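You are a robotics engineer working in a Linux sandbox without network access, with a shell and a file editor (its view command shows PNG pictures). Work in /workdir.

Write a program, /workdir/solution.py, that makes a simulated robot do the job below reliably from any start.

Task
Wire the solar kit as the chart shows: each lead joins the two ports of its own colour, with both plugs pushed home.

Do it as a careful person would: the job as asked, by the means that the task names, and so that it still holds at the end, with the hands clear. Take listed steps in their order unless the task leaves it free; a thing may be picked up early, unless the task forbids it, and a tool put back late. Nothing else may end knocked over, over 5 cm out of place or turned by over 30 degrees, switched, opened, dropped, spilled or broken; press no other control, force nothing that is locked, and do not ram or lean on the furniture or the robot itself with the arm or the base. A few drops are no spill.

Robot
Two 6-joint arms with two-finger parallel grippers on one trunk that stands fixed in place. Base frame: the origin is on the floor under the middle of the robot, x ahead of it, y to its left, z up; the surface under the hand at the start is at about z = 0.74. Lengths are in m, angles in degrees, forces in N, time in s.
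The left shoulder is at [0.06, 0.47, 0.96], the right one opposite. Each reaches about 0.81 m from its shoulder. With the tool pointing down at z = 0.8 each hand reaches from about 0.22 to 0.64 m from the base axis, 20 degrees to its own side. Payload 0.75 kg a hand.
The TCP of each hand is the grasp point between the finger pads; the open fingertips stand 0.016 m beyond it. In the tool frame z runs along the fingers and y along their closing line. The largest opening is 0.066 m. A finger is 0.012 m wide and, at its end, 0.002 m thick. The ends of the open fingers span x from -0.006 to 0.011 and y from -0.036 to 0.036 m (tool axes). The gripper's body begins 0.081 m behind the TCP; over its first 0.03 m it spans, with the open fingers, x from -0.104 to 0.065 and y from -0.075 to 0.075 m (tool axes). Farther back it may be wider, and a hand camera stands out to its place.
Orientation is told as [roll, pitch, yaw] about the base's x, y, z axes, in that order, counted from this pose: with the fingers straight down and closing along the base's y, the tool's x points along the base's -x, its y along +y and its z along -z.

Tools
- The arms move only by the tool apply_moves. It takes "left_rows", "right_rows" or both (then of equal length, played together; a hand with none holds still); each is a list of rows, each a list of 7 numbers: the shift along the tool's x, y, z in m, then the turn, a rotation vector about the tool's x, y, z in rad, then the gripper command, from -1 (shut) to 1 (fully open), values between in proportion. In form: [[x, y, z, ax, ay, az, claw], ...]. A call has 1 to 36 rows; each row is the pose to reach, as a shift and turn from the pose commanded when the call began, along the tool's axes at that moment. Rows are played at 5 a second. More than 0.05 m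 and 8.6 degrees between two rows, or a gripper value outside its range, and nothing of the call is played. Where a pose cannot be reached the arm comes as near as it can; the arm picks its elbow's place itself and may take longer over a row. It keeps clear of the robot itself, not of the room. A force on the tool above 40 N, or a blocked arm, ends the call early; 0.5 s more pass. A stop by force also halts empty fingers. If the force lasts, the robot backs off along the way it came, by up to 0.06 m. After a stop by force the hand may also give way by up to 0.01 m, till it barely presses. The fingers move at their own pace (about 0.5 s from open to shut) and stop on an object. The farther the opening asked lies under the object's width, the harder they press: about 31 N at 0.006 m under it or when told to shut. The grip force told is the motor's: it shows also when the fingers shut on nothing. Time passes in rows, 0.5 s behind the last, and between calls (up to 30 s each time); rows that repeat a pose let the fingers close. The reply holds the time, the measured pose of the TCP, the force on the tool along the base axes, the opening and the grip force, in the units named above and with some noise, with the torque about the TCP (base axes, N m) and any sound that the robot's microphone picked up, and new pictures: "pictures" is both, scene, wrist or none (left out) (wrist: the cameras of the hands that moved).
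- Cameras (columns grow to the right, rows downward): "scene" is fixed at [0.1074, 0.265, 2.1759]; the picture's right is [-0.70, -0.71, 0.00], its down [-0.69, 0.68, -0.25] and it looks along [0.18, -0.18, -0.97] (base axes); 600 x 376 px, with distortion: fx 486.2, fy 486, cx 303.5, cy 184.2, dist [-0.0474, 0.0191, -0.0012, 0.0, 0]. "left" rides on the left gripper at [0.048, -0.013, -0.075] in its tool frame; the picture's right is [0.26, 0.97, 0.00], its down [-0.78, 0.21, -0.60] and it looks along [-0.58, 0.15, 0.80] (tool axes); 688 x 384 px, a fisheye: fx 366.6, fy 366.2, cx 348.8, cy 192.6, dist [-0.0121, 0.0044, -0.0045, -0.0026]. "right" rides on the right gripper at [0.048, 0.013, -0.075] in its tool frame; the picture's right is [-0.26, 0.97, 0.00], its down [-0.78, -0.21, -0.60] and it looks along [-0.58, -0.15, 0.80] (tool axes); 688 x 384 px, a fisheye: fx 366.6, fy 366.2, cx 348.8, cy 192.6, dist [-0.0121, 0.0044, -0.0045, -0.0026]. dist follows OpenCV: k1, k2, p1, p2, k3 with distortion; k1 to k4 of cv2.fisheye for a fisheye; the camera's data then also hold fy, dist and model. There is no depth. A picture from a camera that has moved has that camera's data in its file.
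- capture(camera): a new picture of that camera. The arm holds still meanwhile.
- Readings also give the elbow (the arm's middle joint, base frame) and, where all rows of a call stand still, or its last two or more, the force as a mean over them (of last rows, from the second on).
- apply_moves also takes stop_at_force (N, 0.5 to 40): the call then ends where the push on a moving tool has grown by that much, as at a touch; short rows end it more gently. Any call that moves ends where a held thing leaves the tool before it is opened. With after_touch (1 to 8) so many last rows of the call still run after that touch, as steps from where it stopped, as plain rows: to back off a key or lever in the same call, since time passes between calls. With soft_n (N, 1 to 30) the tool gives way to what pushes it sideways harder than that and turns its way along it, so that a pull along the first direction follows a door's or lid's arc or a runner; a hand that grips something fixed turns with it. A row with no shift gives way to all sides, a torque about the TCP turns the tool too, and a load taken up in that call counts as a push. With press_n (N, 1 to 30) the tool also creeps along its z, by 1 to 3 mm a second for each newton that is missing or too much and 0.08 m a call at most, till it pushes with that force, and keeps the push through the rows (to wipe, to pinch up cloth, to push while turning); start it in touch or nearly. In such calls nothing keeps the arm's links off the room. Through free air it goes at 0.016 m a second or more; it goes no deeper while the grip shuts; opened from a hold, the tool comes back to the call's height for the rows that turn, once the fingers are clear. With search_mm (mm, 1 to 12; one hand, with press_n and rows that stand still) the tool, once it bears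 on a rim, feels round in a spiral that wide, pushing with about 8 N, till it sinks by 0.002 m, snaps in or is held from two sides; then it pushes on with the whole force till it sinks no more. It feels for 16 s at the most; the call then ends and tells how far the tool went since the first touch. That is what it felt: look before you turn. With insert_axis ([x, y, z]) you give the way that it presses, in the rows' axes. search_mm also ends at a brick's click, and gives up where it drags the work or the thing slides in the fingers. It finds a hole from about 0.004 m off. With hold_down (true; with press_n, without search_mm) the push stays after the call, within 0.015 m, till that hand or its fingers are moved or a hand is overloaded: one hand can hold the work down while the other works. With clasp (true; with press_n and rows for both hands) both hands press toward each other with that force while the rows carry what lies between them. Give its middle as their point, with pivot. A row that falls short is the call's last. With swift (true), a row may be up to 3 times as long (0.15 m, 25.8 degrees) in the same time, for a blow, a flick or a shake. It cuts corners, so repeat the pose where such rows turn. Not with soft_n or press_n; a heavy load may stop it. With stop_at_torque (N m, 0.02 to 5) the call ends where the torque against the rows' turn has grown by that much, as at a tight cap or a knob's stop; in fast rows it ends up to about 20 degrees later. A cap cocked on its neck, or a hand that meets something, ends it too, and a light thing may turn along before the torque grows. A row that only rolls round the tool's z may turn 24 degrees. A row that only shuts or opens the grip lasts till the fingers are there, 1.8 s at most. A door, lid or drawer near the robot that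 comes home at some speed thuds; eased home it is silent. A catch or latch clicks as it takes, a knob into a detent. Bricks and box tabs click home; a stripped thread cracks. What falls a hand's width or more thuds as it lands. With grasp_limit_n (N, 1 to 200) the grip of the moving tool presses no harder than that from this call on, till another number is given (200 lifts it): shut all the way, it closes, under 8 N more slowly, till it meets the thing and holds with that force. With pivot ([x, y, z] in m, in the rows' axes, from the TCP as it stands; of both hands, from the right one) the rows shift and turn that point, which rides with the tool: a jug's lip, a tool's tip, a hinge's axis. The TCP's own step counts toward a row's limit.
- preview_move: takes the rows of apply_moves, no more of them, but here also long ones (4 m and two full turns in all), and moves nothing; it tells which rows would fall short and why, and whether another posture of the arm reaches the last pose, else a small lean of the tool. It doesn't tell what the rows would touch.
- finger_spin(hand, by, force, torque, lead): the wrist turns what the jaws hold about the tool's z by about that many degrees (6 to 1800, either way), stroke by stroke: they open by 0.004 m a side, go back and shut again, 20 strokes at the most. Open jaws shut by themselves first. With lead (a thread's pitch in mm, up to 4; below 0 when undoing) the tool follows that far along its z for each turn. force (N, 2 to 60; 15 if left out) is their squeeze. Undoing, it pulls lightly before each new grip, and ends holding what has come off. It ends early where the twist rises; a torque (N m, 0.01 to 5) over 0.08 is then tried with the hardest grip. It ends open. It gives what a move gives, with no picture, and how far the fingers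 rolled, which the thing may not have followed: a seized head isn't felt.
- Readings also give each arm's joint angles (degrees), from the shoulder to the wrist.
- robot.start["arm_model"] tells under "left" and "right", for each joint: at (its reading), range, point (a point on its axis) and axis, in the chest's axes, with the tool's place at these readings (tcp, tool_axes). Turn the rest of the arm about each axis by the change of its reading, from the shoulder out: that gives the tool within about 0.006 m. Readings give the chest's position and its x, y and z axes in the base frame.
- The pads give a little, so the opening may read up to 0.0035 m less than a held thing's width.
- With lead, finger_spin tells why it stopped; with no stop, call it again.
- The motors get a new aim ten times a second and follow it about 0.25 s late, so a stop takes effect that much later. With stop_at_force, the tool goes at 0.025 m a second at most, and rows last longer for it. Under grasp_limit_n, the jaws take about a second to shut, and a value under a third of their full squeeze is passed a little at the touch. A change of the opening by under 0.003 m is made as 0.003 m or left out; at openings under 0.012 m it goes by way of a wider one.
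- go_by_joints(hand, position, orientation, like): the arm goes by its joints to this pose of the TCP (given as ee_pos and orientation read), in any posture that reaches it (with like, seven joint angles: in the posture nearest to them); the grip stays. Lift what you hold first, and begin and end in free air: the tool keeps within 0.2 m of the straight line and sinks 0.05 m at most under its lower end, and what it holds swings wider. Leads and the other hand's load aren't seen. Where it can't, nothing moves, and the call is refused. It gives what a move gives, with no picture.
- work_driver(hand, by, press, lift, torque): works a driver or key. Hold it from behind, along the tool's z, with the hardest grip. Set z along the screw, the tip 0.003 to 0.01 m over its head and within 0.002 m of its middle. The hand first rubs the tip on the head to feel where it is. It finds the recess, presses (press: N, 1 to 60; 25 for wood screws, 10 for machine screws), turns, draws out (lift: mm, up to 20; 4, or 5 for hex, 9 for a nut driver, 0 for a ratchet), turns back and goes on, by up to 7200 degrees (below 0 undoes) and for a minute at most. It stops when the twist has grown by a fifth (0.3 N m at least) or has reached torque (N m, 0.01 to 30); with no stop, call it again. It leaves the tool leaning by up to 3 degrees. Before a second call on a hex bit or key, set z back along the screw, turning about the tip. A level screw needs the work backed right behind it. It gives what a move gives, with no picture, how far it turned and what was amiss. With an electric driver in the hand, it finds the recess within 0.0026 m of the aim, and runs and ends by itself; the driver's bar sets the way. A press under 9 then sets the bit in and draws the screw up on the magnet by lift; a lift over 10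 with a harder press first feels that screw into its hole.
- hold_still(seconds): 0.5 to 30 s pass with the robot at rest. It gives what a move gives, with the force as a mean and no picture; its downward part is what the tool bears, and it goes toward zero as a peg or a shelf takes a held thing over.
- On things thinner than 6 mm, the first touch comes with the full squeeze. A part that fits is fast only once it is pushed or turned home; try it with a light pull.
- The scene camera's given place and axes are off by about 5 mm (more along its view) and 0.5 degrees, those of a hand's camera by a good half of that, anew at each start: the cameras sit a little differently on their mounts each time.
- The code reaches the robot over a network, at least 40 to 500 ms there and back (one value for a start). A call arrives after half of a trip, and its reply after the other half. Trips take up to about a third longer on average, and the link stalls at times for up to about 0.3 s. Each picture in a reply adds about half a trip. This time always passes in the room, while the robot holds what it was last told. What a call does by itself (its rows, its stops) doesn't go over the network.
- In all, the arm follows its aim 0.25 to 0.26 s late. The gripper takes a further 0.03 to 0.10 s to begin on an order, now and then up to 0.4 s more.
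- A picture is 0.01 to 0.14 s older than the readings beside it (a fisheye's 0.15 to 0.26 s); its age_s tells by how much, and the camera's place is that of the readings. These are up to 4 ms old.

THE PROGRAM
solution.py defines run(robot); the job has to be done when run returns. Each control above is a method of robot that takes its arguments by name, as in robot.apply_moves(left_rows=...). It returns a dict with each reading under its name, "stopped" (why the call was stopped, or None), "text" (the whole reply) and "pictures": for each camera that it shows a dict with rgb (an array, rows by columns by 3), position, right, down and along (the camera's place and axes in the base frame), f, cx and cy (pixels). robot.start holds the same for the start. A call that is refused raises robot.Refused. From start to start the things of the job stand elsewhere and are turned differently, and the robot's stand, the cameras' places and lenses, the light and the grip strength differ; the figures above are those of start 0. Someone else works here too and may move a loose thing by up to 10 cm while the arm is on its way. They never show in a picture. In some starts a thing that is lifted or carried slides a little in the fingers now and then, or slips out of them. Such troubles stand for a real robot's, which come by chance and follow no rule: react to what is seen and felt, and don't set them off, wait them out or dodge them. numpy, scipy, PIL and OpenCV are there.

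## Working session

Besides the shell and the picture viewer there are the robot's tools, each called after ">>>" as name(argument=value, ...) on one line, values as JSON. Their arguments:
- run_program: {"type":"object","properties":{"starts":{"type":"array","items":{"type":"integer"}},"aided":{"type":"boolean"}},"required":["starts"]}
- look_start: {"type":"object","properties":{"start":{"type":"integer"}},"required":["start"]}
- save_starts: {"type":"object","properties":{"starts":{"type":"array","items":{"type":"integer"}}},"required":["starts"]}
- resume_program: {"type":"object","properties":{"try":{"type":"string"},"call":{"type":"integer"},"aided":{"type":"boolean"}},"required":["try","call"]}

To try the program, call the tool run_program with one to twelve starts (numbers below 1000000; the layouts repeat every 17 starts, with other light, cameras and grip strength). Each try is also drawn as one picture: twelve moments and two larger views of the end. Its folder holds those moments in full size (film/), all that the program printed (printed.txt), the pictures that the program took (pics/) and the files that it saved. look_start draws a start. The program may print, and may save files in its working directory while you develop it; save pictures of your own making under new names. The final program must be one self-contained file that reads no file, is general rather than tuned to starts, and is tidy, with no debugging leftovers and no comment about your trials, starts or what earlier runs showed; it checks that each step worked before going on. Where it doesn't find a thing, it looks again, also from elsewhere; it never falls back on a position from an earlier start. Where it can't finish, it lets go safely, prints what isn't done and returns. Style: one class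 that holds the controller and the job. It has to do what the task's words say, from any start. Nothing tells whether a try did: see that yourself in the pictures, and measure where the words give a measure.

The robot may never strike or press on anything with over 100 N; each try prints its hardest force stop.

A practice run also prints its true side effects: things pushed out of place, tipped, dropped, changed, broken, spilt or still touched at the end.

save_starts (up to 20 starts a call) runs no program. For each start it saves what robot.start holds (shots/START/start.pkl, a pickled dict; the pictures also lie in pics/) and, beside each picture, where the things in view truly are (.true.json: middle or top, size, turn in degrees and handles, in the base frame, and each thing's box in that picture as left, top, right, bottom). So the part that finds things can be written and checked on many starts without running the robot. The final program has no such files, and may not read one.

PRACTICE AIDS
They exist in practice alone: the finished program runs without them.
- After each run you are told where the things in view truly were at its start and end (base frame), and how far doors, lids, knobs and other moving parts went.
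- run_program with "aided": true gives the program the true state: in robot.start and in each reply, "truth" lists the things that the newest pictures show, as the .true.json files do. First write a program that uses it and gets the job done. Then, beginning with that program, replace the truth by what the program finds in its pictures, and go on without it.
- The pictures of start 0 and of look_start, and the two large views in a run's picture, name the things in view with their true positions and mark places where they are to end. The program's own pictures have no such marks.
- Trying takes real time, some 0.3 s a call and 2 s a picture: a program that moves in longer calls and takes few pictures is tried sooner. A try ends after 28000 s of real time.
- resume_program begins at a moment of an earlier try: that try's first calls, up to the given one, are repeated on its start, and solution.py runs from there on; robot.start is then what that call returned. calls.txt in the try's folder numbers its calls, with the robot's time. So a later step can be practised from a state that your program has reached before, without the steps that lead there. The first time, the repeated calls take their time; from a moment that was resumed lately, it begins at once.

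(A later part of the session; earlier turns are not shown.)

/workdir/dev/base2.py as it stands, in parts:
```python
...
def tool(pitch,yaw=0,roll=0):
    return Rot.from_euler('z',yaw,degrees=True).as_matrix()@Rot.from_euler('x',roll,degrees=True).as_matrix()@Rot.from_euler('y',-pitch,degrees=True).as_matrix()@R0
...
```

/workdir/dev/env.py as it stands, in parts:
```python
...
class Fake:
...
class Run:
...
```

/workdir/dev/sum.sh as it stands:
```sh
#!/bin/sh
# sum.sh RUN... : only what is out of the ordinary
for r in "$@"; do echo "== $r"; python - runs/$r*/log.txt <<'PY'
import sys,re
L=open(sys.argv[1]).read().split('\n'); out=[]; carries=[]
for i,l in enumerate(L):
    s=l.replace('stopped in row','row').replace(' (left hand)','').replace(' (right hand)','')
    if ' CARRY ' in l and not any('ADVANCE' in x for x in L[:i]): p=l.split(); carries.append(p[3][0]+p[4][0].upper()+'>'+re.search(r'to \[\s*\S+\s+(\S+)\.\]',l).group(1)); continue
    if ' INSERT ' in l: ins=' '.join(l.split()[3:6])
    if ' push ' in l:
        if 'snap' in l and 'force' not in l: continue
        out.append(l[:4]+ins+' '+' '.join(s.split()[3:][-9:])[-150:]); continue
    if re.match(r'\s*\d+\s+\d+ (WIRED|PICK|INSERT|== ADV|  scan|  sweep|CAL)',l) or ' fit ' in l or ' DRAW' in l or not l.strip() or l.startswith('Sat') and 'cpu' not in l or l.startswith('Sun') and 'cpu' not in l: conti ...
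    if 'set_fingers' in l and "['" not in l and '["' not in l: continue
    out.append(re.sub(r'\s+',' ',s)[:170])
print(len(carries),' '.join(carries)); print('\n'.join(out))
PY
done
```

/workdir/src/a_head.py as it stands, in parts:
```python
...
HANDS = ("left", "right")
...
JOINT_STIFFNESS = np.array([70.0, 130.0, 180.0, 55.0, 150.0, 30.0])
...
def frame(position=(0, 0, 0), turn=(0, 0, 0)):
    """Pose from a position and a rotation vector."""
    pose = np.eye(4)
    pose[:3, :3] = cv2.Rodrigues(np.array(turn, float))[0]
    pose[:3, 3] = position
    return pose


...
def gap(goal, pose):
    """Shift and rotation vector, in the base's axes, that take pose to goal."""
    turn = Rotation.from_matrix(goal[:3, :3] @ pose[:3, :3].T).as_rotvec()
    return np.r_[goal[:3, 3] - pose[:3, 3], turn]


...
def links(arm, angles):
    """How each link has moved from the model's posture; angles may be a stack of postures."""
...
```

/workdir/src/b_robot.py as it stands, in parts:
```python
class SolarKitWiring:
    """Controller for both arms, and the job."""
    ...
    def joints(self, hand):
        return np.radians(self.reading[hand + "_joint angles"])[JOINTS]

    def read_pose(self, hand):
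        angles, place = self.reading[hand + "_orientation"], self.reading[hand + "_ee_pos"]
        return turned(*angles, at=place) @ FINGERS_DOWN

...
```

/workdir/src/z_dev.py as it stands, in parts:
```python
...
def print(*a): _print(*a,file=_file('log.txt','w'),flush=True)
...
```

```bash
cd /workdir && dev/sum.sh 021_start51 021_start52 021_start53 021_start54 021_start56 021_start57 2>&1 | cut -c1-210
```

```text
== 021_start51
11 rP>-488 lG>489 lY>362 lR>249 lW>127 lW>129 rO>-124 rB>-360 lG>5 rG>-249 rG>-246
the fingers did not get the white cord alone
319 570 carry r P[227. -25. 790.] miss[ 82.3 13.9 281.1] F[-2. -3. 0.] op 0.0 ['row 4: the held thing left the tool']
the right hand was stopped on its way
473 814 REARRANGE green True
487 828 CARRY right green at [ 219. -190.] -23 len 242 to [ 231. -238.] worth 7.1/6.8
566 right green -34 F23:-3.2(0.2,0.9)[8]['heard: snap', 'row 2: force 40 N '] F0:-3.3(0.4,0.9)[5]
673 right blue -335 F26:-4.1(-0.5,0.5)[2]['heard: snap', 'row 2: force 40 N '] F0:-3.8(-0.5,0.8)[2]
730 1196 REARRANGE purple True
744 1211 CARRY right purple at [ 230. -430.] -24 len 242 to [ 233. -480.] worth 7.1/4.5
All leads are wired.
Sat Jan 2 02:06:25 2027 cpu 89 wired 14
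== 021_start52
9 rP>-488 lW>130 lG>7 lY>372 lR>250 lR>250 rO>-119 rB>-363 rG>-250
159 290 close_in l P[ 255. -184. 759.] miss[-1.3 -1.9 -1.9] F[-7. 15. 6.] op 15.9 ['left hand out of reach, approached as far as the arm can: row 1 (row 1: the arm would 
the left hand was stopped on its way
420 right green -254 F26:-1.0(0.2,0.6)[3]['heard: snap', 'row 2: force 40 N '] F0:-1.0(0.2,0.6)[14]
447 right green -35 F16:4.7(-0.4,-0.5)[17] F20:2.6(-0.3,-0.1)[19] F23:1.6(-0.3,0.7)[6]['row 3: force 40 N '] F0:1.6(-0.2,0.7)[3]
450 754 STARTED green
451 754 AGAIN green
460 right green -35 F7:1.6(0.8,-0.2)[31] F12:1.5(0.5,-0.2)[36] F0:1.4(0.4,-0.1)[21]
479 right green -35 F23:-2.2(0.4,-0.4)[3]['heard: snap', 'row 3: force 40 N '] F0:-2.2(0.4,-0.5)[13]
542 887 close_in r P[ 433. -350. 771.] miss[ -6. -1.5 -12. ] F[2. 0. 0.] op 28.8 ['row 2: force 40 N ']
the right hand was stopped on its way
653 1057 REARRANGE purple True
667 1073 CARRY right purple at [ 212. -440.] -16 len 242 to [ 241. -480.] worth 5.8/2.7
All leads are wired.
Sat Jan 2 02:04:30 2027 cpu 75 wired 14
== 021_start53
9 rP>-492 lW>116 lG>-8 lY>365 lR>245 rO>-125 rB>-372 rG>-247 rG>-253
425 right green -259 F16:1.4(-0.4,-0.8)[26] F20:-0.2(-0.4,-0.1)[31] F23:-0.6(-0.3,0.4)[3]['row 2: force 40 N '] F0:-0.9(-0.2,0.5)[16]
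428 753 STARTED green
429 753 AGAIN green
466 right green -40 F16:1.2(-1.1,-1.2)[31] F20:0.1(-1.2,-1.2)[31] F23:-1.2(-1.0,0.7)[2]['row 2: force 40 N '] F0:-1.1(-1.1,0.7)[7]
469 811 STARTED green
470 811 AGAIN green
507 left red 274 F16:2.8(0.7,-0.3)[26] F20:0.8(0.4,0.6)[31] F23:-0.4(0.5,1.0)[3]['row 2: force 40 N '] F0:-0.3(0.6,1.1)[9]
510 869 STARTED red
511 869 AGAIN red
574 right blue -76 F16:1.2(-1.0,-1.7)[23] F20:-0.6(-0.7,-1.5)[30] F23:-0.5(-0.5,-0.4)[2]['row 2: force 40 N '] F0:-0.7(-0.5,-0.6)[9]
577 970 STARTED blue
578 970 AGAIN blue
616 right blue -341 F16:3.7(-0.5,-0.1)[31] F20:0.0(-0.4,2.0)[27] F23:-3.0(-0.3,4.5)[5]['row 2: force 40 N '] F0:-2.7(-0.3,4.4)[8]
621 1031 STARTED blue
622 1031 AGAIN blue
634 right blue -341 F7:-0.9(0.7,-0.4)[18] F12:-1.4(0.6,-0.5)[28] F16:-1.6(0.7,-0.7)[36] F0:-1.6(0.5,-0.5)[16]
652 right blue -341 F16:-0.5(-1.5,-0.5)[24] F20:-2.5(-1.7,-0.3)[33] F23:-3.0(-1.6,0.2)[4]['row 2: force 40 N '] F0:-3.0(-1.5,0.3)[9]
657 1077 STARTED blue
658 1077 AGAIN blue
670 right blue -341 F7:2.0(0.8,-0.1)[23] F12:1.8(0.5,-0.5)[29] F16:1.5(0.6,-0.7)[35] F0:1.4(0.5,-0.5)[15]
689 right blue -341 F20:-0.1(0.4,-0.9)[29] F23:-1.6(0.3,-0.0)[35] F26:-2.2(0.3,0.5)[3]['row 2: force 40 N '] F0:-2.1(0.4,0.7)[11]
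692 1122 STARTED blue
693 1122 AGAIN blue
730 left yellow 382 F23:-1.6(0.8,1.2)[2]['heard: snap', 'row 2: force 40 N '] F0:-1.6(0.7,1.2)[9]
785 right purple -112 F20:1.6(-0.6,0.3)[33] F23:0.5(-0.4,1.7)[38] F26:0.6(0.1,3.0)[2]['row 2: force 40 N '] F0:0.6(0.2,2.7)[14]
788 1265 STARTED purple
789 1265 AGAIN purple
799 right purple -112 F7:-0.1(0.4,-0.3)[18] F12:-0.6(0.2,-0.5)[25] F16:-0.9(0.2,-0.6)[34] F0:-0.4(0.3,-0.0)[12]
848 right purple -415 ) 5.9(-0.6,0.2) F7:4.3(-0.7,0.1)[16] F12:3.9(-0.5,-0.3)[26] F16:3.0(-0.3,-0.1)[25] F20:-0.4(-0.8,1.9)[30] F23:-3.0(-0.9,3.7)[41] F0:-3.3(-0.7,3.9)[13]
a purple plug has come out
871 1382 REARRANGE purple False
885 1397 CARRY right purple at [ 427. -361.] -48 len 116 to [ 326. -275.] worth 9.7/24.4
the fingers did not get the purple cord alone
913 1441 REARRANGE purple False
927 1455 CARRY right purple at [ 438. -373.] -21 len 98 to [ 304. -311.] worth 10.0/24.5
the fingers did not get the purple cord alone
936 1470 REARRANGE purple False
950 1484 CARRY right purple at [ 415. -350.] -46 len 133 to [ 293. -221.] worth 9.7/22.5
the fingers did not get the purple cord alone
979 1531 REARRANGE purple False
993 1545 CARRY right purple at [ 406. -337.] -51 len 149 to [ 285. -208.] worth 10.0/11.5
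the fingers did not get the purple cord alone
1019 1586 REARRANGE purple False
1033 1601 CARRY right purple at [ 468. -387.] -28 len 68 to [ 347. -311.] worth 8.8/22.1
the fingers did not get the purple cord alone
1044 1622 REARRANGE purple False
1058 1636 CARRY right purple at [ 396. -325.] -54 len 164 to [ 311. -290.] worth 10.0/9.1
1086 1687 REARRANGE purple False
1100 1700 CARRY right purple at [ 305. -215.] -36 len 116 to [ 295. -267.] worth 10.0/29.7
1179right purple -415 F16:3.0(0.1,-0.1)[29] F20:0.1(-0.3,2.1)[30] F23:-3.3(-0.1,3.9)[7]['row 2: force 40 N '] F0:-3.0(-0.0,4.1)[7]
1182 1831 STARTED purple
1183 1831 AGAIN purple
1196right purple -415 F20:-1.3(0.2,-0.3)[36] F23:-1.8(0.1,0.2)[39] F26:-2.3(0.0,0.4)[7]['row 2: force 40 N '] F0:-2.0(0.0,0.6)[11]
1213right purple -415 (-0.5,0.7) 9.7(-0.6,-0.4) 7.0(-1.6,0.1) F7:4.6(-1.2,0.1)[17] F12:3.8(-1.0,-0.3)[27] F16:3.5(-0.8,-0.7)[29] F20:3.4(-0.7,-0.7)[35] F0:1.5(-0.3,-0.9)[7]
1216 1875 STARTED purple
1217 1875 AGAIN purple
1229right purple -415 F16:1.4(0.4,0.0)[30] F20:0.5(0.5,0.3)[36] F23:-0.6(0.4,0.6)[6]['row 2: force 40 N '] F0:-0.7(0.4,0.5)[20]
the purple plug sits badly in the fingers
1235 1900 PUT BACK right
1241 1909 REARRANGE purple False
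1255 1926 CARRY right purple at [ 295. -238.] -50 len 115 to [ 296. -308.] worth 10.0/28.9
Traceback (most recent call last):
 File "solution.py", line 1627, in run
 try: globals().get('experiment',(lambda w:(getattr(w,'_sorted',0) or w.attempt(w.sort_leads),w.wire_all(),w.park('left'),w.park('right'))) if w.ports else SolarKitWiring
 ~~~~~~~~~~~~~~~~~~~~~~~~~~~~~~~~~~~~~~~~~~~~~~~~~~~~~~~~~~~~~~~~~~~~~~~~~~~~~~~~~~~~~~~~~~~~~~~~~~~~~~~~~~~~~~~~~~~~~~~~~~~~~~~~~~~~~~~~~~~~~~~~~~~~~~~~~~~~~~~~~~~~~~~~~
 File "solution.py", line 1488, in run
 self.wire_all()
 ~~~~~~~~~~~~~^^
 File "solution.py", line 1531, in g
 r=f(w,*a,**k)
 File "solution.py", line 1477, in wire_all
 self.wire(colour)
 ~~~~~~~~~^^^^^^^^
 File "solution.py", line 1470, in wire
 self.attempt(self.advance, colour, setbacks)
 ~~~~~~~~~~~~^^^^^^^^^^^^^^^^^^^^^^^^^^^^^^^^
 File "solution.py", line 1449, in attempt
 step(*arguments)
 ~~~~^^^^^^^^^^^^
 File "solution.py", line 1530, in g
 if before: before(w,*a,**k)
 ~~~~~~^^^^^^^^^^
 File "solution.py", line 1618, in _checkpoint
 if w._steps-1.5*sum(p.home for p in w.ports)>_PATIENCE: raise _Abort()
 ^^^^^^^^^^^^^^
<run_path>._Abort
Sat Jan 2 02:19:03 2027 cpu 110 wired 13
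== 021_start54
11 lG>476 lY>356 lR>245 rO>-124 rB>-371 rP>-491 lW>118 lR>239 lW>129 lG>1 rG>-253
429 left white 178 F20:1.2(-0.3,0.4)[30] F23:-0.3(-0.6,0.6)[37] F26:-0.3(0.5,1.0)[7]['row 3: force 40 N '] F0:-0.4(0.3,1.0)[10]
432 786 STARTED white
433 786 AGAIN white
470 left white 29 F23:-1.4(0.6,0.3)[8]['heard: snap', 'row 3: force 40 N '] F0:-1.5(0.5,0.2)[24]
498 right green -43 F23:-2.3(0.2,-0.1)[8]['heard: snap', 'row 3: force 40 N '] F0:-2.3(0.2,-0.1)[11]
something holds the green plug back
520 916 PUT BACK right
681 left yellow 378 F16:2.3(-0.1,0.7)[24] F20:0.9(0.1,1.4)[35] F23:0.5(0.5,1.7)[8]['row 2: force 40 N '] F0:0.5(0.4,1.6)[10]
684 1165 STARTED yellow
685 1165 AGAIN yellow
697 left yellow 378 F16:0.6(-0.7,-0.5)[32] F20:-0.1(-0.9,-0.1)[35] F23:-0.2(-0.5,-0.1)[4]['row 2: force 40 N '] F0:-0.3(-0.5,-0.0)[17]
the yellow plug sits badly in the fingers
702 1187 PUT BACK left
731 left yellow 378 F16:1.3(0.7,0.8)[24] F20:0.4(0.5,1.3)[36] F23:0.1(1.0,1.5)[9]['row 2: force 40 N '] F0:0.3(0.9,1.6)[14]
734 1236 STARTED yellow
735 1236 AGAIN yellow
746 left yellow 378 F7:1.8(-0.9,-0.3)[25] F12:1.6(-1.0,-0.3)[28] F16:1.2(-1.0,-0.0)[28] F20:0.8(-1.0,-0.1)[37] F0:0.2(-0.3,0.3)[10]
the yellow plug sits badly in the fingers
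751 1258 PUT BACK left
811 1353 REARRANGE purple True
825 1369 CARRY right purple at [ 231. -443.] -23 len 242 to [ 233. -481.] worth 6.5/7.1
906 right purple -418 F16:1.8(-0.4,-0.2)[31] F20:0.4(-0.4,0.4)[34] F23:-0.5(0.3,0.5)[4]['row 2: force 40 N '] F0:-0.4(0.2,0.7)[9]
909 1505 STARTED purple
910 1505 AGAIN purple
922 right purple -418 F16:0.5(0.4,-0.1)[30] F20:0.4(0.4,-0.1)[33] F23:0.0(0.6,-0.3)[4]['row 2: force 40 N '] F0:0.2(0.6,-0.2)[11]
the purple plug sits badly in the fingers
928 1529 PUT BACK right
All leads are wired.
Sat Jan 2 02:12:16 2027 cpu 85 wired 14
== 021_start56
12 rP>-482 lW>123 lR>6 rO>-120 rB>-369 rO>-126 lY>491 lR>253 lR>253 lG>1 rG>-239 lY>373
the fingers did not get the red cord alone
424 right orange 5 F20:1.3(0.9,-0.3)[37] F23:0.4(0.7,0.1)[34] F26:0.2(-0.0,0.8)[8]['row 2: force 40 N '] F0:0.3(-0.0,0.9)[3]
427 734 STARTED orange
428 734 AGAIN orange
437 right orange 5 F7:1.2(0.9,-0.3)[27] F12:1.1(0.7,-0.4)[36] F0:1.2(0.1,0.0)[23]
446 761 STARTED orange
the orange plug would not come out
447 761 AGAIN orange
486 left white 190 F23:-2.0(-0.0,0.7)[4]['heard: snap', 'row 3: force 40 N '] F0:-1.9(0.0,0.7)[12]
567 right green -31 F16:2.1(0.1,0.2)[22] F20:0.1(0.3,0.9)[31] F23:-0.5(-0.6,1.6)[9]['row 2: force 40 N '] F0:-0.5(-0.4,1.3)[9]
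570 940 STARTED green
571 940 AGAIN green
609 left red 282 F20:0.6(0.3,1.2)[31] F23:-0.7(0.5,1.2)[36] F26:-1.1(0.2,1.1)[3]['row 2: force 40 N '] F0:-1.1(0.2,1.2)[8]
612 998 STARTED red
613 998 AGAIN red
648 left red 77 F23:-1.7(0.3,0.4)[2]['heard: snap', 'row 3: force 40 N '] F0:-1.7(0.3,0.4)[20]
677 right blue -67 F20:0.8(-0.2,-0.1)[29] F23:-0.2(0.3,1.0)[37] F26:-0.9(-0.6,2.5)[11]['row 2: force 40 N '] F0:-0.9(-0.7,2.4)[6]
682 1097 STARTED blue
683 1097 AGAIN blue
695 right blue -67 F7:0.9(0.5,-0.2)[27] F12:0.8(0.6,-0.4)[24] F16:0.8(0.6,-0.6)[34] F0:1.0(-0.2,-0.0)[15]
739 right blue -332 F16:3.3(-0.2,-0.4)[27] F20:0.2(-0.2,1.4)[29] F23:-1.5(-0.6,2.8)[7]['row 2: force 40 N '] F0:-1.2(-0.6,3.0)[7]
744 1182 STARTED blue
745 1182 AGAIN blue
757 right blue -332 F7:1.8(0.4,-0.1)[21] F12:1.4(0.5,-0.3)[29] F16:1.1(0.6,-0.3)[35] F0:1.0(-0.2,-0.4)[14]
775 right blue -332 F16:2.8(0.2,-0.3)[28] F20:-0.4(-0.0,1.4)[26] F23:-2.1(-0.7,2.0)[6]['row 2: force 40 N '] F0:-2.1(-0.8,2.1)[8]
778 1225 STARTED blue
779 1225 AGAIN blue
791 right blue -332 F16:-1.1(0.6,-0.5)[30] F20:-1.6(0.7,-0.5)[33] F23:-1.7(-0.2,-0.2)[5]['row 2: force 40 N '] F0:-1.7(0.0,-0.0)[13]
809 right blue -332 F16:3.1(0.1,-0.5)[29] F20:-0.5(-0.1,1.3)[27] F23:-2.2(-0.3,3.0)[6]['row 3: force 40 N '] F0:-2.2(-0.4,3.0)[11]
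814 1268 STARTED blue
815 1268 AGAIN blue
827 right blue -332 F16:-1.3(0.3,-0.7)[34] F20:-1.9(0.4,-0.4)[34] F23:-1.8(-0.1,-0.3)[7]['row 2: force 40 N '] F0:-1.8(-0.1,-0.2)[12]
874 left yellow 114 F20:2.7(0.2,-0.2)[27] F23:1.1(0.3,0.9)[30] F26:0.9(-0.1,1.3)[4]['row 2: force 40 N '] F0:0.9(-0.2,1.3)[9]
877 1350 STARTED yellow
878 1350 AGAIN yellow
891 left yellow 114 F20:0.2(-1.2,-0.4)[29] F23:-0.7(-1.5,-0.4)[37] F26:-0.4(-1.8,-0.3)[5]['row 2: force 40 N '] F0:-0.4(-1.8,-0.3)[9]
911 left yellow 114 F20:2.8(0.2,-0.1)[35] F23:0.8(0.2,0.8)[29] F26:0.7(-0.2,1.0)[3]['row 2: force 40 N '] F0:0.8(-0.3,0.9)[6]
914 1397 STARTED yellow
915 1397 AGAIN yellow
928 left yellow 114 F20:-0.5(-1.3,-0.1)[31] F23:-1.0(-1.4,0.0)[36] F26:-1.1(-1.6,0.2)[6]['row 2: force 40 N '] F0:-1.1(-1.7,0.3)[15]
998 right purple -103 15.6(0.5,0.4) 12.2(0.2,-0.9) 9.6(0.3,-0.3) 6.9(-1.1,-0.1) F7:6.2(-0.8,-0.3)[16] F12:5.8(-0.0,-0.5)[27] F16:5.8(0.1,-0.5)[30] F0:5.8(-0.5,-0.6)[7]
1013right purple -103 16.1(1.5,-0.6) 11.7(-0.3,0.1) 9.2(1.6,0.6) 6.8(-0.6,0.2) F7:5.6(-0.2,0.0)[17] F12:5.4(0.1,-0.4)[23] F16:5.3(0.4,-0.5)[26] F0:5.2(0.3,-0.3)[8]
1030right purple -103 F16:5.2(0.9,-0.7)[33] F20:4.9(1.2,-0.4)[29] F23:5.2(-0.1,0.0)[10]['row 2: force 40 N '] F0:5.0(0.5,-1.0)[3]
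1049right purple -103 F23:4.4(0.8,-0.9)[34] F26:-0.6(0.5,2.4)[31] F29:-1.1(-0.3,3.9)[10]['row 3: force 40 N '] F0:-1.1(-0.3,3.7)[10]
1054 1591 STARTED purple
1055 1591 AGAIN purple
1069right purple -103 F16:0.9(0.8,-0.4)[30] F20:0.8(0.9,-0.5)[30] F23:0.9(-0.1,0.1)[10]['row 3: force 40 N '] F0:0.9(-0.0,0.0)[10]
1088right purple -103 F26:-3.1(-0.3,0.3)[9]['heard: snap', 'row 2: force 40 N '] F0:-3.1(-0.2,0.3)[8]
1117right purple -406 F16:4.2(-0.1,-0.1)[28] F20:-0.5(-0.6,2.4)[24] F23:-1.7(-0.7,3.0)[5]['row 3: force 40 N '] F0:-1.6(-0.6,3.0)[4]
1120 1677 STARTED purple
1121 1677 AGAIN purple
1131right purple -406 F7:-0.4(-0.6,-0.5)[22] F12:-0.5(-0.5,-0.6)[27] F16:-0.7(-0.2,-0.8)[35] F0:-0.7(-0.5,-0.4)[15]
1150right purple -406 F26:-3.5(0.4,0.7)[5]['heard: snap', 'row 2: force 40 N '] F0:-3.5(0.4,0.9)[12]
All leads are wired.
Sat Jan 2 02:16:44 2027 cpu 92 wired 14
== 021_start57
12 lG>479 lY>360 lR>248 rO>-132 rP>-487 rP>-491 lW>128 rB>-370 lG>480 lG>480 lG>-4 rG>-251
the fingers did not get the purple cord alone
All leads are wired.
Sat Jan 2 02:05:30 2027 cpu 75 wired 14
```

```bash
cd /workdir && cat dev/fric.py | head -40; cat > dev/t.py <<'E'
exec(open('/workdir/dev/env.py').read())
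def show(name,a,b):
    R=Run(name); start=int(R.dir.split('start')[-1])%17
    w=SolarKitWiring(Fake(start)); w.errors=R.log['end']['errors']
    print(name)
    for s in states2(R,start):
        if a<=s.n<=b:
            Fc=np.linalg.solve(s.J.T,JOINT_STIFFNESS*s.dq)
            print(s.n,s.hand[0],s.rows,'P',(s.tool[:3,3]*1000).round(1),'F',s.W[:3].round(),'M',s.W[3:].round(2),'tau',s.tau.round(1),'Kdq',(JOINT_STIFFNESS*s.dq).round(1),'snap'*('snap' in s.text),'' if s.whole else 'STOP')
show('021_start53',418,440); show('021_start54',688,698);show('021_start56',415,460)
E
python - <<'E'
p='/workdir/dev/env.py'; s=open(p).read()
s+='''
def states2(R,start):
    w=SolarKitWiring(Fake(start)); out=[]; first=True
    for n,(name,k,rep) in enumerate(R.log['calls'],1):
        w.reading={**w.reading,**rep}; n=rep['n']
        if name!='apply_moves': continue
        for hand in HANDS:
            rows=k.get(hand+'_rows')
            if rep['stopped']: w.aim[hand]=w.read_pose(hand)
            if not rows: continue
            if not rep['stopped']: w.aim[hand]=w.aim[hand]@frame(rows[-1][:3],rows[-1][3:6])
            arm=w.arm[hand]; q=w.joints(hand); chain=np.array(links(arm,q)); tool=w.read_pose(hand)
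            axes=np.einsum('nij,nj->ni',chain[:,:3,:3],arm.axes); pts=np.einsum('nij,nj->ni',chain[:,:3,:3],arm.points)+chain[:,:3,3]
            J=np.vstack([np.cross(axes,tool[:3,3]-pts).T,axes.T]); W=np.r_[rep[hand+'_force'],rep[hand+'_moment']]
            out.append(Record(n=n,hand=hand,whole=not rep['stopped'],q=q,J=J,W=W,tau=-J.T@W,dq=np.linalg.solve(J,gap(w.aim[hand],tool)),aim=w.aim[hand],tool=tool,rows=len(rows),text=rep['text']))
    return out
'''
open(p,'w').write(s)
E
python dev/t.py
```

```text
from lib import *
from kin import *
np.set_printoptions(linewidth=200,suppress=True)
st=load(3); A={h:Arm(st,h) for h in ('left','right')}
for run,n in (('002_start3',9),('003_start3',7)):
    L=pickle.load(open(f'../runs/{run}/log.pkl','rb'))[:n]
    for h in ('left','right'):
        q0=np.radians(st[h+'_joint angles'])[J]
        for t,r,c in L:
            q=np.radians(r[h+'_joint angles'])[J]; q,_=A[h].ik(np.array(r[h+'_ee_pos']),rpy(*r[h+'_orientation']),q)
            qc,_=A[h].ik(*c[h],q)
            print(h[0],'moved',np.round(np.degrees(q-q0)).astype(int),'cmd-meas',np.round(np.degrees(qc-q),2)); q0=q
021_start53
418 r 2 P [ 511.6 -277.4  793.2] F [-8. -5.  4.] M [0.  0.  0.1] tau [ 0.4  0.2 -2.7 -0.4 -0.4  0.1] Kdq [-12.9  30.7 -20.9 -24.8 -12.3   9.6]  
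419 r 2 P [ 515.3 -277.4  792.7] F [-10.  -5.   6.] M [-0.17 -0.14 -0.1 ] tau [ 0.3  0.9 -2.8 -0.4 -0.7  0. ] Kdq [-12.9  30.3 -20.6 -24.7 -12.3   9.6]  
420 r 3 P [ 516.7 -278.3  793. ] F [-15.  -4.   4.] M [ 0.15  0.28 -0.08] tau [-1.  -0.9 -5.  -1.   0.3 -0.1] Kdq [-14.1  29.5 -23.2 -25.1 -12.2   9.5]  
421 r 3 P [ 518.5 -278.8  792.6] F [-18.  -4.  -1.] M [0.2  0.41 0.35] tau [-2.  -3.8 -7.6 -1.1  1.2  0.1] Kdq [-15.   28.6 -24.9 -25.2 -10.9   9.7]  
422 r 3 P [ 519.5 -278.7  792.7] F [-25.  -6.  -1.] M [0.14 0.5  0.35] tau [ -2.5  -4.9 -10.1  -1.5   1.3   0.2] Kdq [-15.9  27.9 -26.2 -25.5 -10.4   9.7]  
423 r 3 P [ 521.2 -278.8  793.4] F [-31.  -4.   2.] M [ 0.01  0.4  -0.12] tau [ -4.   -4.3 -10.9  -1.8   1.5  -0.1] Kdq [-16.6  27.3 -27.4 -25.2  -9.6   9.4]  
424 r 2 P [ 521.6 -278.6  793.9] F [-3.  0.  0.] M [-0.07 -0.17  0.02] tau [-0.6 -0.3 -0.8 -0.   0.1  0.1] Kdq [ 0.  0.  0.  0.  0. -0.]  STOP
425 r 2 P [ 521.7 -278.6  793.6] F [-12.  -3.  10.] M [0.23 0.27 0.01] tau [-0.9  3.1 -1.7 -0.4 -0.2 -0.1] Kdq [-0.8  1.  -1.9  0.1 -0.2 -0.5]  
426 r 3 P [ 524.  -282.2  794.1] F [-7. -4.  6.] M [-0.09 -0.06 -0.22] tau [ 0.6  1.6 -1.5 -0.4 -0.8 -0.1] Kdq [-0.2  1.  -1.6  0.1 -0.1 -0.3]  
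427 r 5 P [ 491.5 -284.1  824.8] F [10.  5. -9.] M [0.16 0.06 0.2 ] tau [-0.6 -2.5  1.7  0.4  1.2  0. ] Kdq [ 0.3 -2.9  1.9  1.1  0.5 -0.7]  
430 r 6 P [ 478.6 -277.9  833.7] F [-8. -3.  5.] M [-0.16 -0.08 -0.18] tau [ 0.   1.1 -1.7 -0.3 -0.7 -0. ] Kdq [-0.4  1.2 -1.8  0.3 -0.8 -0.3]  
432 r 4 P [ 500.9 -277.8  811.8] F [-8. -4.  5.] M [-0.12 -0.11 -0.22] tau [ 0.6  1.3 -1.8 -0.4 -0.9 -0.1] Kdq [-0.4  1.4 -2.4  0.8 -0.4 -0.6]  
433 r 3 P [ 515.3 -279.7  800.4] F [-8. -3.  6.] M [-0.07 -0.02 -0.21] tau [ 0.3  1.7 -1.4 -0.4 -0.7 -0.1] Kdq [ 0.1  1.  -1.4  0.7  0.3 -0.3]  
434 r 2 P [ 520.6 -279.3  793.1] F [-8. -5.  4.] M [ 0.   -0.05  0.04] tau [ 0.8  0.6 -2.6 -0.4 -0.7  0. ] Kdq [ 0.1  1.  -1.5  0.5  0.5 -0.2]  
435 r 3 P [ 520.4 -279.   792.7] F [-8. -4.  6.] M [0.21 0.11 0.11] tau [ 0.5  1.8 -1.5 -0.3 -0.5 -0.1] Kdq [-0.   0.8 -1.2 -0.   0.2 -0. ]  
436 r 3 P [ 521.5 -278.8  792.2] F [-20.  -5.   8.] M [ 0.13  0.22 -0.17] tau [-1.4  0.7 -5.4 -1.1 -0.  -0.2] Kdq [-1.4 -0.2 -3.7  0.3  1.2 -0.7]  
437 r 3 P [ 522.  -279.   792.5] F [-21.  -3.   2.] M [ 0.02  0.32 -0.19] tau [-2.4 -2.3 -7.2 -1.4  0.7 -0.1] Kdq [-2.5 -0.8 -5.4 -0.2  1.8 -0.4]  
438 r 3 P [ 523.  -279.   792.2] F [-26.  -3.   2.] M [ 0.06  0.41 -0.17] tau [-3.5 -3.2 -9.  -1.6  1.2 -0.1] Kdq [-3.3 -1.8 -6.  -0.6  2.3 -0.3] snap 
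439 r 6 P [ 522.6 -278.9  792.4] F [-7. -5.  3.] M [0.14 0.09 0.2 ] tau [ 0.9  0.1 -2.4 -0.3 -0.4  0.1] Kdq [-0.1  1.1 -1.4 -0.1 -0.2 -0. ]  
440 r 3 P [ 522.9 -278.9  792.5] F [-7. -4.  3.] M [0.1  0.08 0.19] tau [ 0.2  0.3 -2.  -0.3 -0.2  0.1] Kdq [-0.1  1.1 -1.3 -0.1 -0.   0.1]  
021_start54
688 l 4 P [507.8 388.7 816.5] F [-8.  3.  3.] M [-0.01  0.04 -0.12] tau [ 0.5  0.3 -2.4 -0.3 -0.4  0.1] Kdq [ 0.1  1.2 -1.  -0.5  0.6  0.6]  
689 l 3 P [516.3 388.9 804.1] F [-7.  1.  5.] M [-0.3   0.17 -0.07] tau [ 0.   1.2 -1.4 -0.3 -0.  -0.1] Kdq [-0.4  1.3 -1.9  0.  -0.1  0.1]  
690 l 2 P [524.8 392.9 797.2] F [-7.  1.  5.] M [ 0.16 -0.12  0.24] tau [ 0.1  1.5 -1.2 -0.3 -0.6 -0.1] Kdq [-0.2  1.2 -1.4 -0.3 -0.8  0.3]  
691 l 3 P [524.7 391.7 796.9] F [-9.  2.  6.] M [-0.09  0.03 -0.17] tau [ 0.3  1.3 -2.1 -0.2 -0.4  0.1] Kdq [-0.3  1.1 -1.3 -0.1 -0.6  0.2]  
692 l 3 P [525.  391.4 796.6] F [-20.   2.   4.] M [ 0.25 -0.07  0.02] tau [-0.6 -1.4 -6.8 -0.9  0.   0.1] Kdq [-0.9  0.2 -4.6 -0.3 -0.   0. ]  
693 l 3 P [525.4 391.2 796.5] F [-29.   2.   7.] M [0.15 0.19 0.09] tau [-1.3 -1.4 -9.4 -1.4  0.3  0.1] Kdq [-1.3 -0.8 -5.9 -1.5  0.8  0.4]  
694 l 2 P [526.4 391.2 796.2] F [-32.   4.   6.] M [-0.25  0.38 -0.07] tau [ -0.9  -2.7 -11.2  -1.7   0.7  -0. ] Kdq [-1.5 -1.8 -7.2 -1.1  1.3 -0.1]  
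695 l 2 P [527.1 390.9 796.6] F [-34.   2.   5.] M [-0.37  0.58 -0.01] tau [ -1.9  -3.6 -12.5  -2.    1.3  -0.1] Kdq [-1.9 -2.6 -8.6 -1.3  1.5 -0.1]  
696 l 2 P [527.1 391.4 796.7] F [-2. -0.  4.] M [-0.26  0.09 -0.05] tau [-0.4  1.7  0.6 -0.   0.1 -0.1] Kdq [-0.  0. -0. -0. -0. -0.]  STOP
697 l 2 P [527.2 391.4 796.7] F [-12.   3.  11.] M [-0.24  0.1  -0.06] tau [ 0.5  3.2 -2.  -0.4 -0.7 -0.1] Kdq [-0.1  1.3 -1.1 -0.9  0.4  0.5]  
698 l 4 P [526.6 391.8 796.7] F [8. 2. 6.] M [ 0.16 -0.47 -0.03] tau [ 1.6  4.5  5.1  0.8 -1.6  0. ] Kdq [ 0.8  2.2  4.8  0.8 -2.   0.1]  
021_start56
415 r 2 P [510.4 -11.4 792.2] F [ -9. -12.   4.] M [ 0.05 -0.1   0.13] tau [ 1.  -0.2 -3.1 -0.4 -2.2  0.1] Kdq [-0.9 -8.6 24.1 -3.6 -7.3  2.2]  
416 r 2 P [512.6  -9.9 791.9] F [-10. -14.   4.] M [ 0.13 -0.1   0.22] tau [ 1.5  0.  -3.1 -0.3 -2.3  0.1] Kdq [-1.  -8.9 24.9 -3.6 -7.3  2.2]  
417 r 2 P [515.6 -11.4 792.3] F [-10. -13.   5.] M [ 0.   -0.09  0.11] tau [ 1.2  0.2 -3.  -0.3 -2.4  0.1] Kdq [-1.1 -8.6 24.2 -3.5 -7.4  2.1]  
418 r 5 P [517.3 -11.3 792.2] F [-14.  -9.   3.] M [0.19 0.19 0.03] tau [-2.4 -0.4 -3.1 -1.2 -1.5 -0.1] Kdq [-4.2 -9.9 25.  -4.4 -7.9  2.2]  
419 r 5 P [518.7 -10.6 791.8] F [-19. -11.   2.] M [-0.01  0.37 -0.04] tau [-3.6 -2.1 -5.  -1.7 -2.2 -0.1] Kdq [ -6.7 -11.5  26.9  -5.1  -8.5   2.5]  
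420 r 4 P [519.9 -10.  791.4] F [-28. -17.   2.] M [0.24 0.   0.45] tau [-5.4 -3.7 -7.8 -2.2 -3.   0.2] Kdq [ -8.5 -13.   29.4  -6.4  -9.1   3. ]  
421 r 3 P [520.9  -9.7 791.6] F [-32. -19.   0.] M [0.27 0.26 0.37] tau [-6.2 -5.7 -9.7 -3.  -3.5  0.1] Kdq [ -9.  -14.5  29.8  -7.1 -10.5   3. ]  
422 r 2 P [521.7  -9.9 791.9] F [-30. -15.  -1.] M [-0.23  0.33 -0.14] tau [-7.  -6.2 -9.3 -3.  -3.5  0. ] Kdq [ -9.1 -15.3  28.5  -7.2 -11.2   2.8]  
423 r 2 P [521.9 -10.7 792.5] F [-5. -6.  4.] M [ 0.24 -0.14  0.16] tau [ 0.3  1.5 -0.5 -0.  -0.8 -0. ] Kdq [ 0. -0.  0.  0.  0. -0.]  STOP
424 r 2 P [521.8 -10.7 792.6] F [-2. -1.  2.] M [0.35 0.11 0.11] tau [-0.3  0.9  0.3 -0.2  0.1 -0.2] Kdq [-0.1  0.1  1.  -0.4 -0.5  0.1]  
425 r 3 P [521.8 -10.7 792.5] F [0. 1. 2.] M [-0.17  0.15 -0.23] tau [-0.2  0.9  0.5 -0.  -0.1 -0.1] Kdq [-0.1  0.1  1.1 -0.5 -0.5  0.2]  
426 r 5 P [485.2 -18.7 819.3] F [11. 14. -7.] M [0.33 0.07 0.21] tau [-1.2 -1.7  2.8  0.2  2.9 -0.1] Kdq [ 0.2 -3.1  1.9 -0.4  0.8  0.2]  
429 r 5 P [486.8 -18.5 836.1] F [ -7. -10.   3.] M [-0.22  0.09 -0.31] tau [ 1.  -0.1 -2.7 -0.5 -2.2 -0.1] Kdq [ 0.   1.1 -0.1 -0.6 -1.3  0.2]  
431 r 4 P [503.5 -11.4 811.1] F [ -8. -11.   5.] M [-0.16  0.1  -0.28] tau [ 1.4  0.8 -2.4 -0.4 -2.3 -0.1] Kdq [-0.3  1.3 -0.8 -0.2 -0.2  0.1]  
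432 r 3 P [516.6 -12.1 799.2] F [ -9. -12.   4.] M [-0.28 -0.07 -0.17] tau [ 1.3  0.2 -2.8 -0.2 -2.5  0.1] Kdq [-0.1  1.3 -1.2 -0.1 -0.   0. ]  
433 r 2 P [523.1 -10.1 791.7] F [-10. -12.   5.] M [-0.29 -0.06 -0.22] tau [ 1.1  0.4 -2.8 -0.3 -2.6  0. ] Kdq [-0.1  1.1 -1.  -0.   0.2 -0. ]  
434 r 3 P [523.1 -10.1 791.5] F [-11. -13.   4.] M [ 0.2  -0.16  0.24] tau [ 0.7 -0.1 -3.2 -0.4 -2.2  0.1] Kdq [-0.1  1.  -0.6 -0.2 -0.1  0. ]  
435 r 6 P [523.3  -9.7 791.3] F [-21. -17.   5.] M [0.31 0.07 0.24] tau [-1.7 -0.7 -5.2 -1.4 -3.  -0. ] Kdq [-3.5  0.2 -1.  -1.2 -0.4  0.2]  
436 r 4 P [523.3  -9.7 791.2] F [-29. -20.   5.] M [ 0.22 -0.07  0.36] tau [-4.4 -2.1 -7.3 -1.9 -3.6  0.1] Kdq [-5.9 -1.2  0.6 -2.1 -1.4  0.4]  
437 r 9 P [523.2 -10.2 791.5] F [-14. -17.   7.] M [ 0.23 -0.17  0.19] tau [ 1.3  1.1 -3.4 -0.4 -2.9  0. ] Kdq [-0.2  1.2 -0.5 -0.3 -1.1 -0.2]  
438 r 9 P [523.  -11.  791.3] F [10. -2.  5.] M [ 0.12 -0.37  0.1 ] tau [ 5.5  4.4  3.3  1.7 -0.1  0. ] Kdq [ 5.6  0.3  6.3  1.  -1.5  0.1]  
439 r 5 P [522.5 -11.6 790.5] F [23.  8.  8.] M [-0.32 -0.28 -0.42] tau [ 7.3  8.2  8.5  3.   1.4 -0.1] Kdq [ 8.   0.5 11.2  1.1 -1.3  0.7]  
440 r 4 P [521.9 -12.1 790. ] F [29. 14.  9.] M [-0.41 -0.49 -0.29] tau [ 7.3 10.4 11.2  3.8  2.6  0.1] Kdq [ 8.   1.9 14.4  1.6  0.5  0.8]  
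441 r 3 P [521.6 -12.4 789.8] F [30. 12. 14.] M [ 0.02 -0.46 -0.02] tau [ 7.8 13.6 13.   4.2  2.9  0. ] Kdq [ 8.   2.7 18.4  1.7  1.6  1. ]  
442 r 3 P [521.8 -11.2 789. ] F [ 8. 10. -2.] M [-0.23  0.25 -0.22] tau [-0.3  0.7  2.7  0.4  1.5 -0. ] Kdq [ 0. -0.  0.  0.  0. -0.]  STOP
443 r 16 P [521.9 -11.4 789. ] F [ 6.  6. -1.] M [-0.24  0.26 -0.23] tau [-0.2  0.3  1.6  0.2  0.9 -0. ] Kdq [ 0. -0.  0.  0.  0. -0.]  STOP
444 r 3 P [521.9 -11.4 788.9] F [2. 2. 0.] M [-0.08  0.07 -0.13] tau [ 0.1  0.5  0.9  0.1  0.3 -0. ] Kdq [ 0.   0.  -0.1  0.1  0.2 -0.1]  
445 r 5 P [486.7 -21.9 814.8] F [10. 14. -8.] M [0.34 0.1  0.23] tau [-1.5 -2.3  2.5  0.1  2.9 -0.1] Kdq [ 0.2 -2.9  1.9 -0.2 -0.9  0.1]  
448 r 6 P [487.  -21.1 837.7] F [ -8. -11.   4.] M [-0.18  0.07 -0.31] tau [ 1.5  0.3 -2.7 -0.5 -2.4 -0.1] Kdq [ 0.1  2.1 -2.2  0.1 -1.3 -0.3]  
450 r 4 P [501.6 -11.2 811.7] F [ -9. -11.   4.] M [-0.28 -0.09 -0.2 ] tau [ 1.   0.3 -2.8 -0.3 -2.4  0.1] Kdq [-0.3  1.9 -1.6  0.2 -1.6 -0. ]  
451 r 3 P [513.7 -10.5 799.2] F [ -9. -13.   4.] M [ 0.04 -0.07  0.1 ] tau [ 1.8  0.1 -3.  -0.3 -2.4  0.1] Kdq [-0.2  1.9 -1.7  0.1 -0.8 -0.1]  
452 r 2 P [519.7 -10.  792. ] F [ -9. -12.   4.] M [-0.2  -0.05 -0.11] tau [ 1.2  0.1 -2.8 -0.3 -2.4  0.1] Kdq [-0.2  2.1 -2.3  0.1 -0.8 -0.2]  
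453 r 3 P [519.7  -9.9 791.7] F [-12. -15.   6.] M [ 0.21 -0.09  0.26] tau [ 1.3  0.7 -3.1 -0.3 -2.6  0.1] Kdq [-0.3  1.9 -2.   0.1 -1.  -0.2]  
454 r 6 P [519.9  -9.7 791.2] F [-23. -20.   8.] M [ 0.26 -0.02  0.18] tau [-1.5  0.2 -5.5 -1.3 -3.6 -0. ] Kdq [-3.6  0.8 -1.5 -1.2 -1.9  0.1]  
455 r 4 P [520.   -9.4 791. ] F [-17.  -2.   3.] M [-0.13  0.26 -0.36] tau [-6.6 -0.1 -2.3 -1.6 -0.7 -0.2] Kdq [-6.  -0.7  0.1 -2.  -2.4  0. ]  
456 r 4 P [521.3  -9.6 791.2] F [-29. -18.   3.] M [ 0.08 -0.02  0.31] tau [-5.2 -3.4 -7.9 -2.1 -3.4  0.2] Kdq [-7.7 -2.   1.9 -2.7 -2.3  0.6]  
457 r 3 P [522.9  -9.5 791.6] F [-32. -19.  -1.] M [0.07 0.22 0.16] tau [ -6.1  -6.7 -10.2  -3.   -3.8   0. ] Kdq [-8.1 -3.2  1.7 -3.2 -3.3  0.6] snap 
458 r 12 P [523.6 -10.3 792.1] F [-19. -22.  11.] M [ 0.15 -0.06  0.21] tau [ 1.1  2.3 -4.  -0.5 -3.9  0. ] Kdq [-0.1  1.9 -1.1 -0.2 -2.2 -0.1]  
459 r 3 P [523.5 -10.5 792.1] F [2. 2. 1.] M [-0.09  0.03 -0.06] tau [0.1 0.8 0.8 0.2 0.2 0. ] Kdq [-0.1  2.  -1.4 -0.1 -2.1 -0.2]  
460 r 5 P [488.  -18.5 815. ] F [11. 14. -8.] M [0.3  0.05 0.16] tau [-1.3 -2.4  2.5  0.1  2.9 -0.1] Kdq [ 0.2 -2.8  0.9  0.   0.2  0.1]  
```

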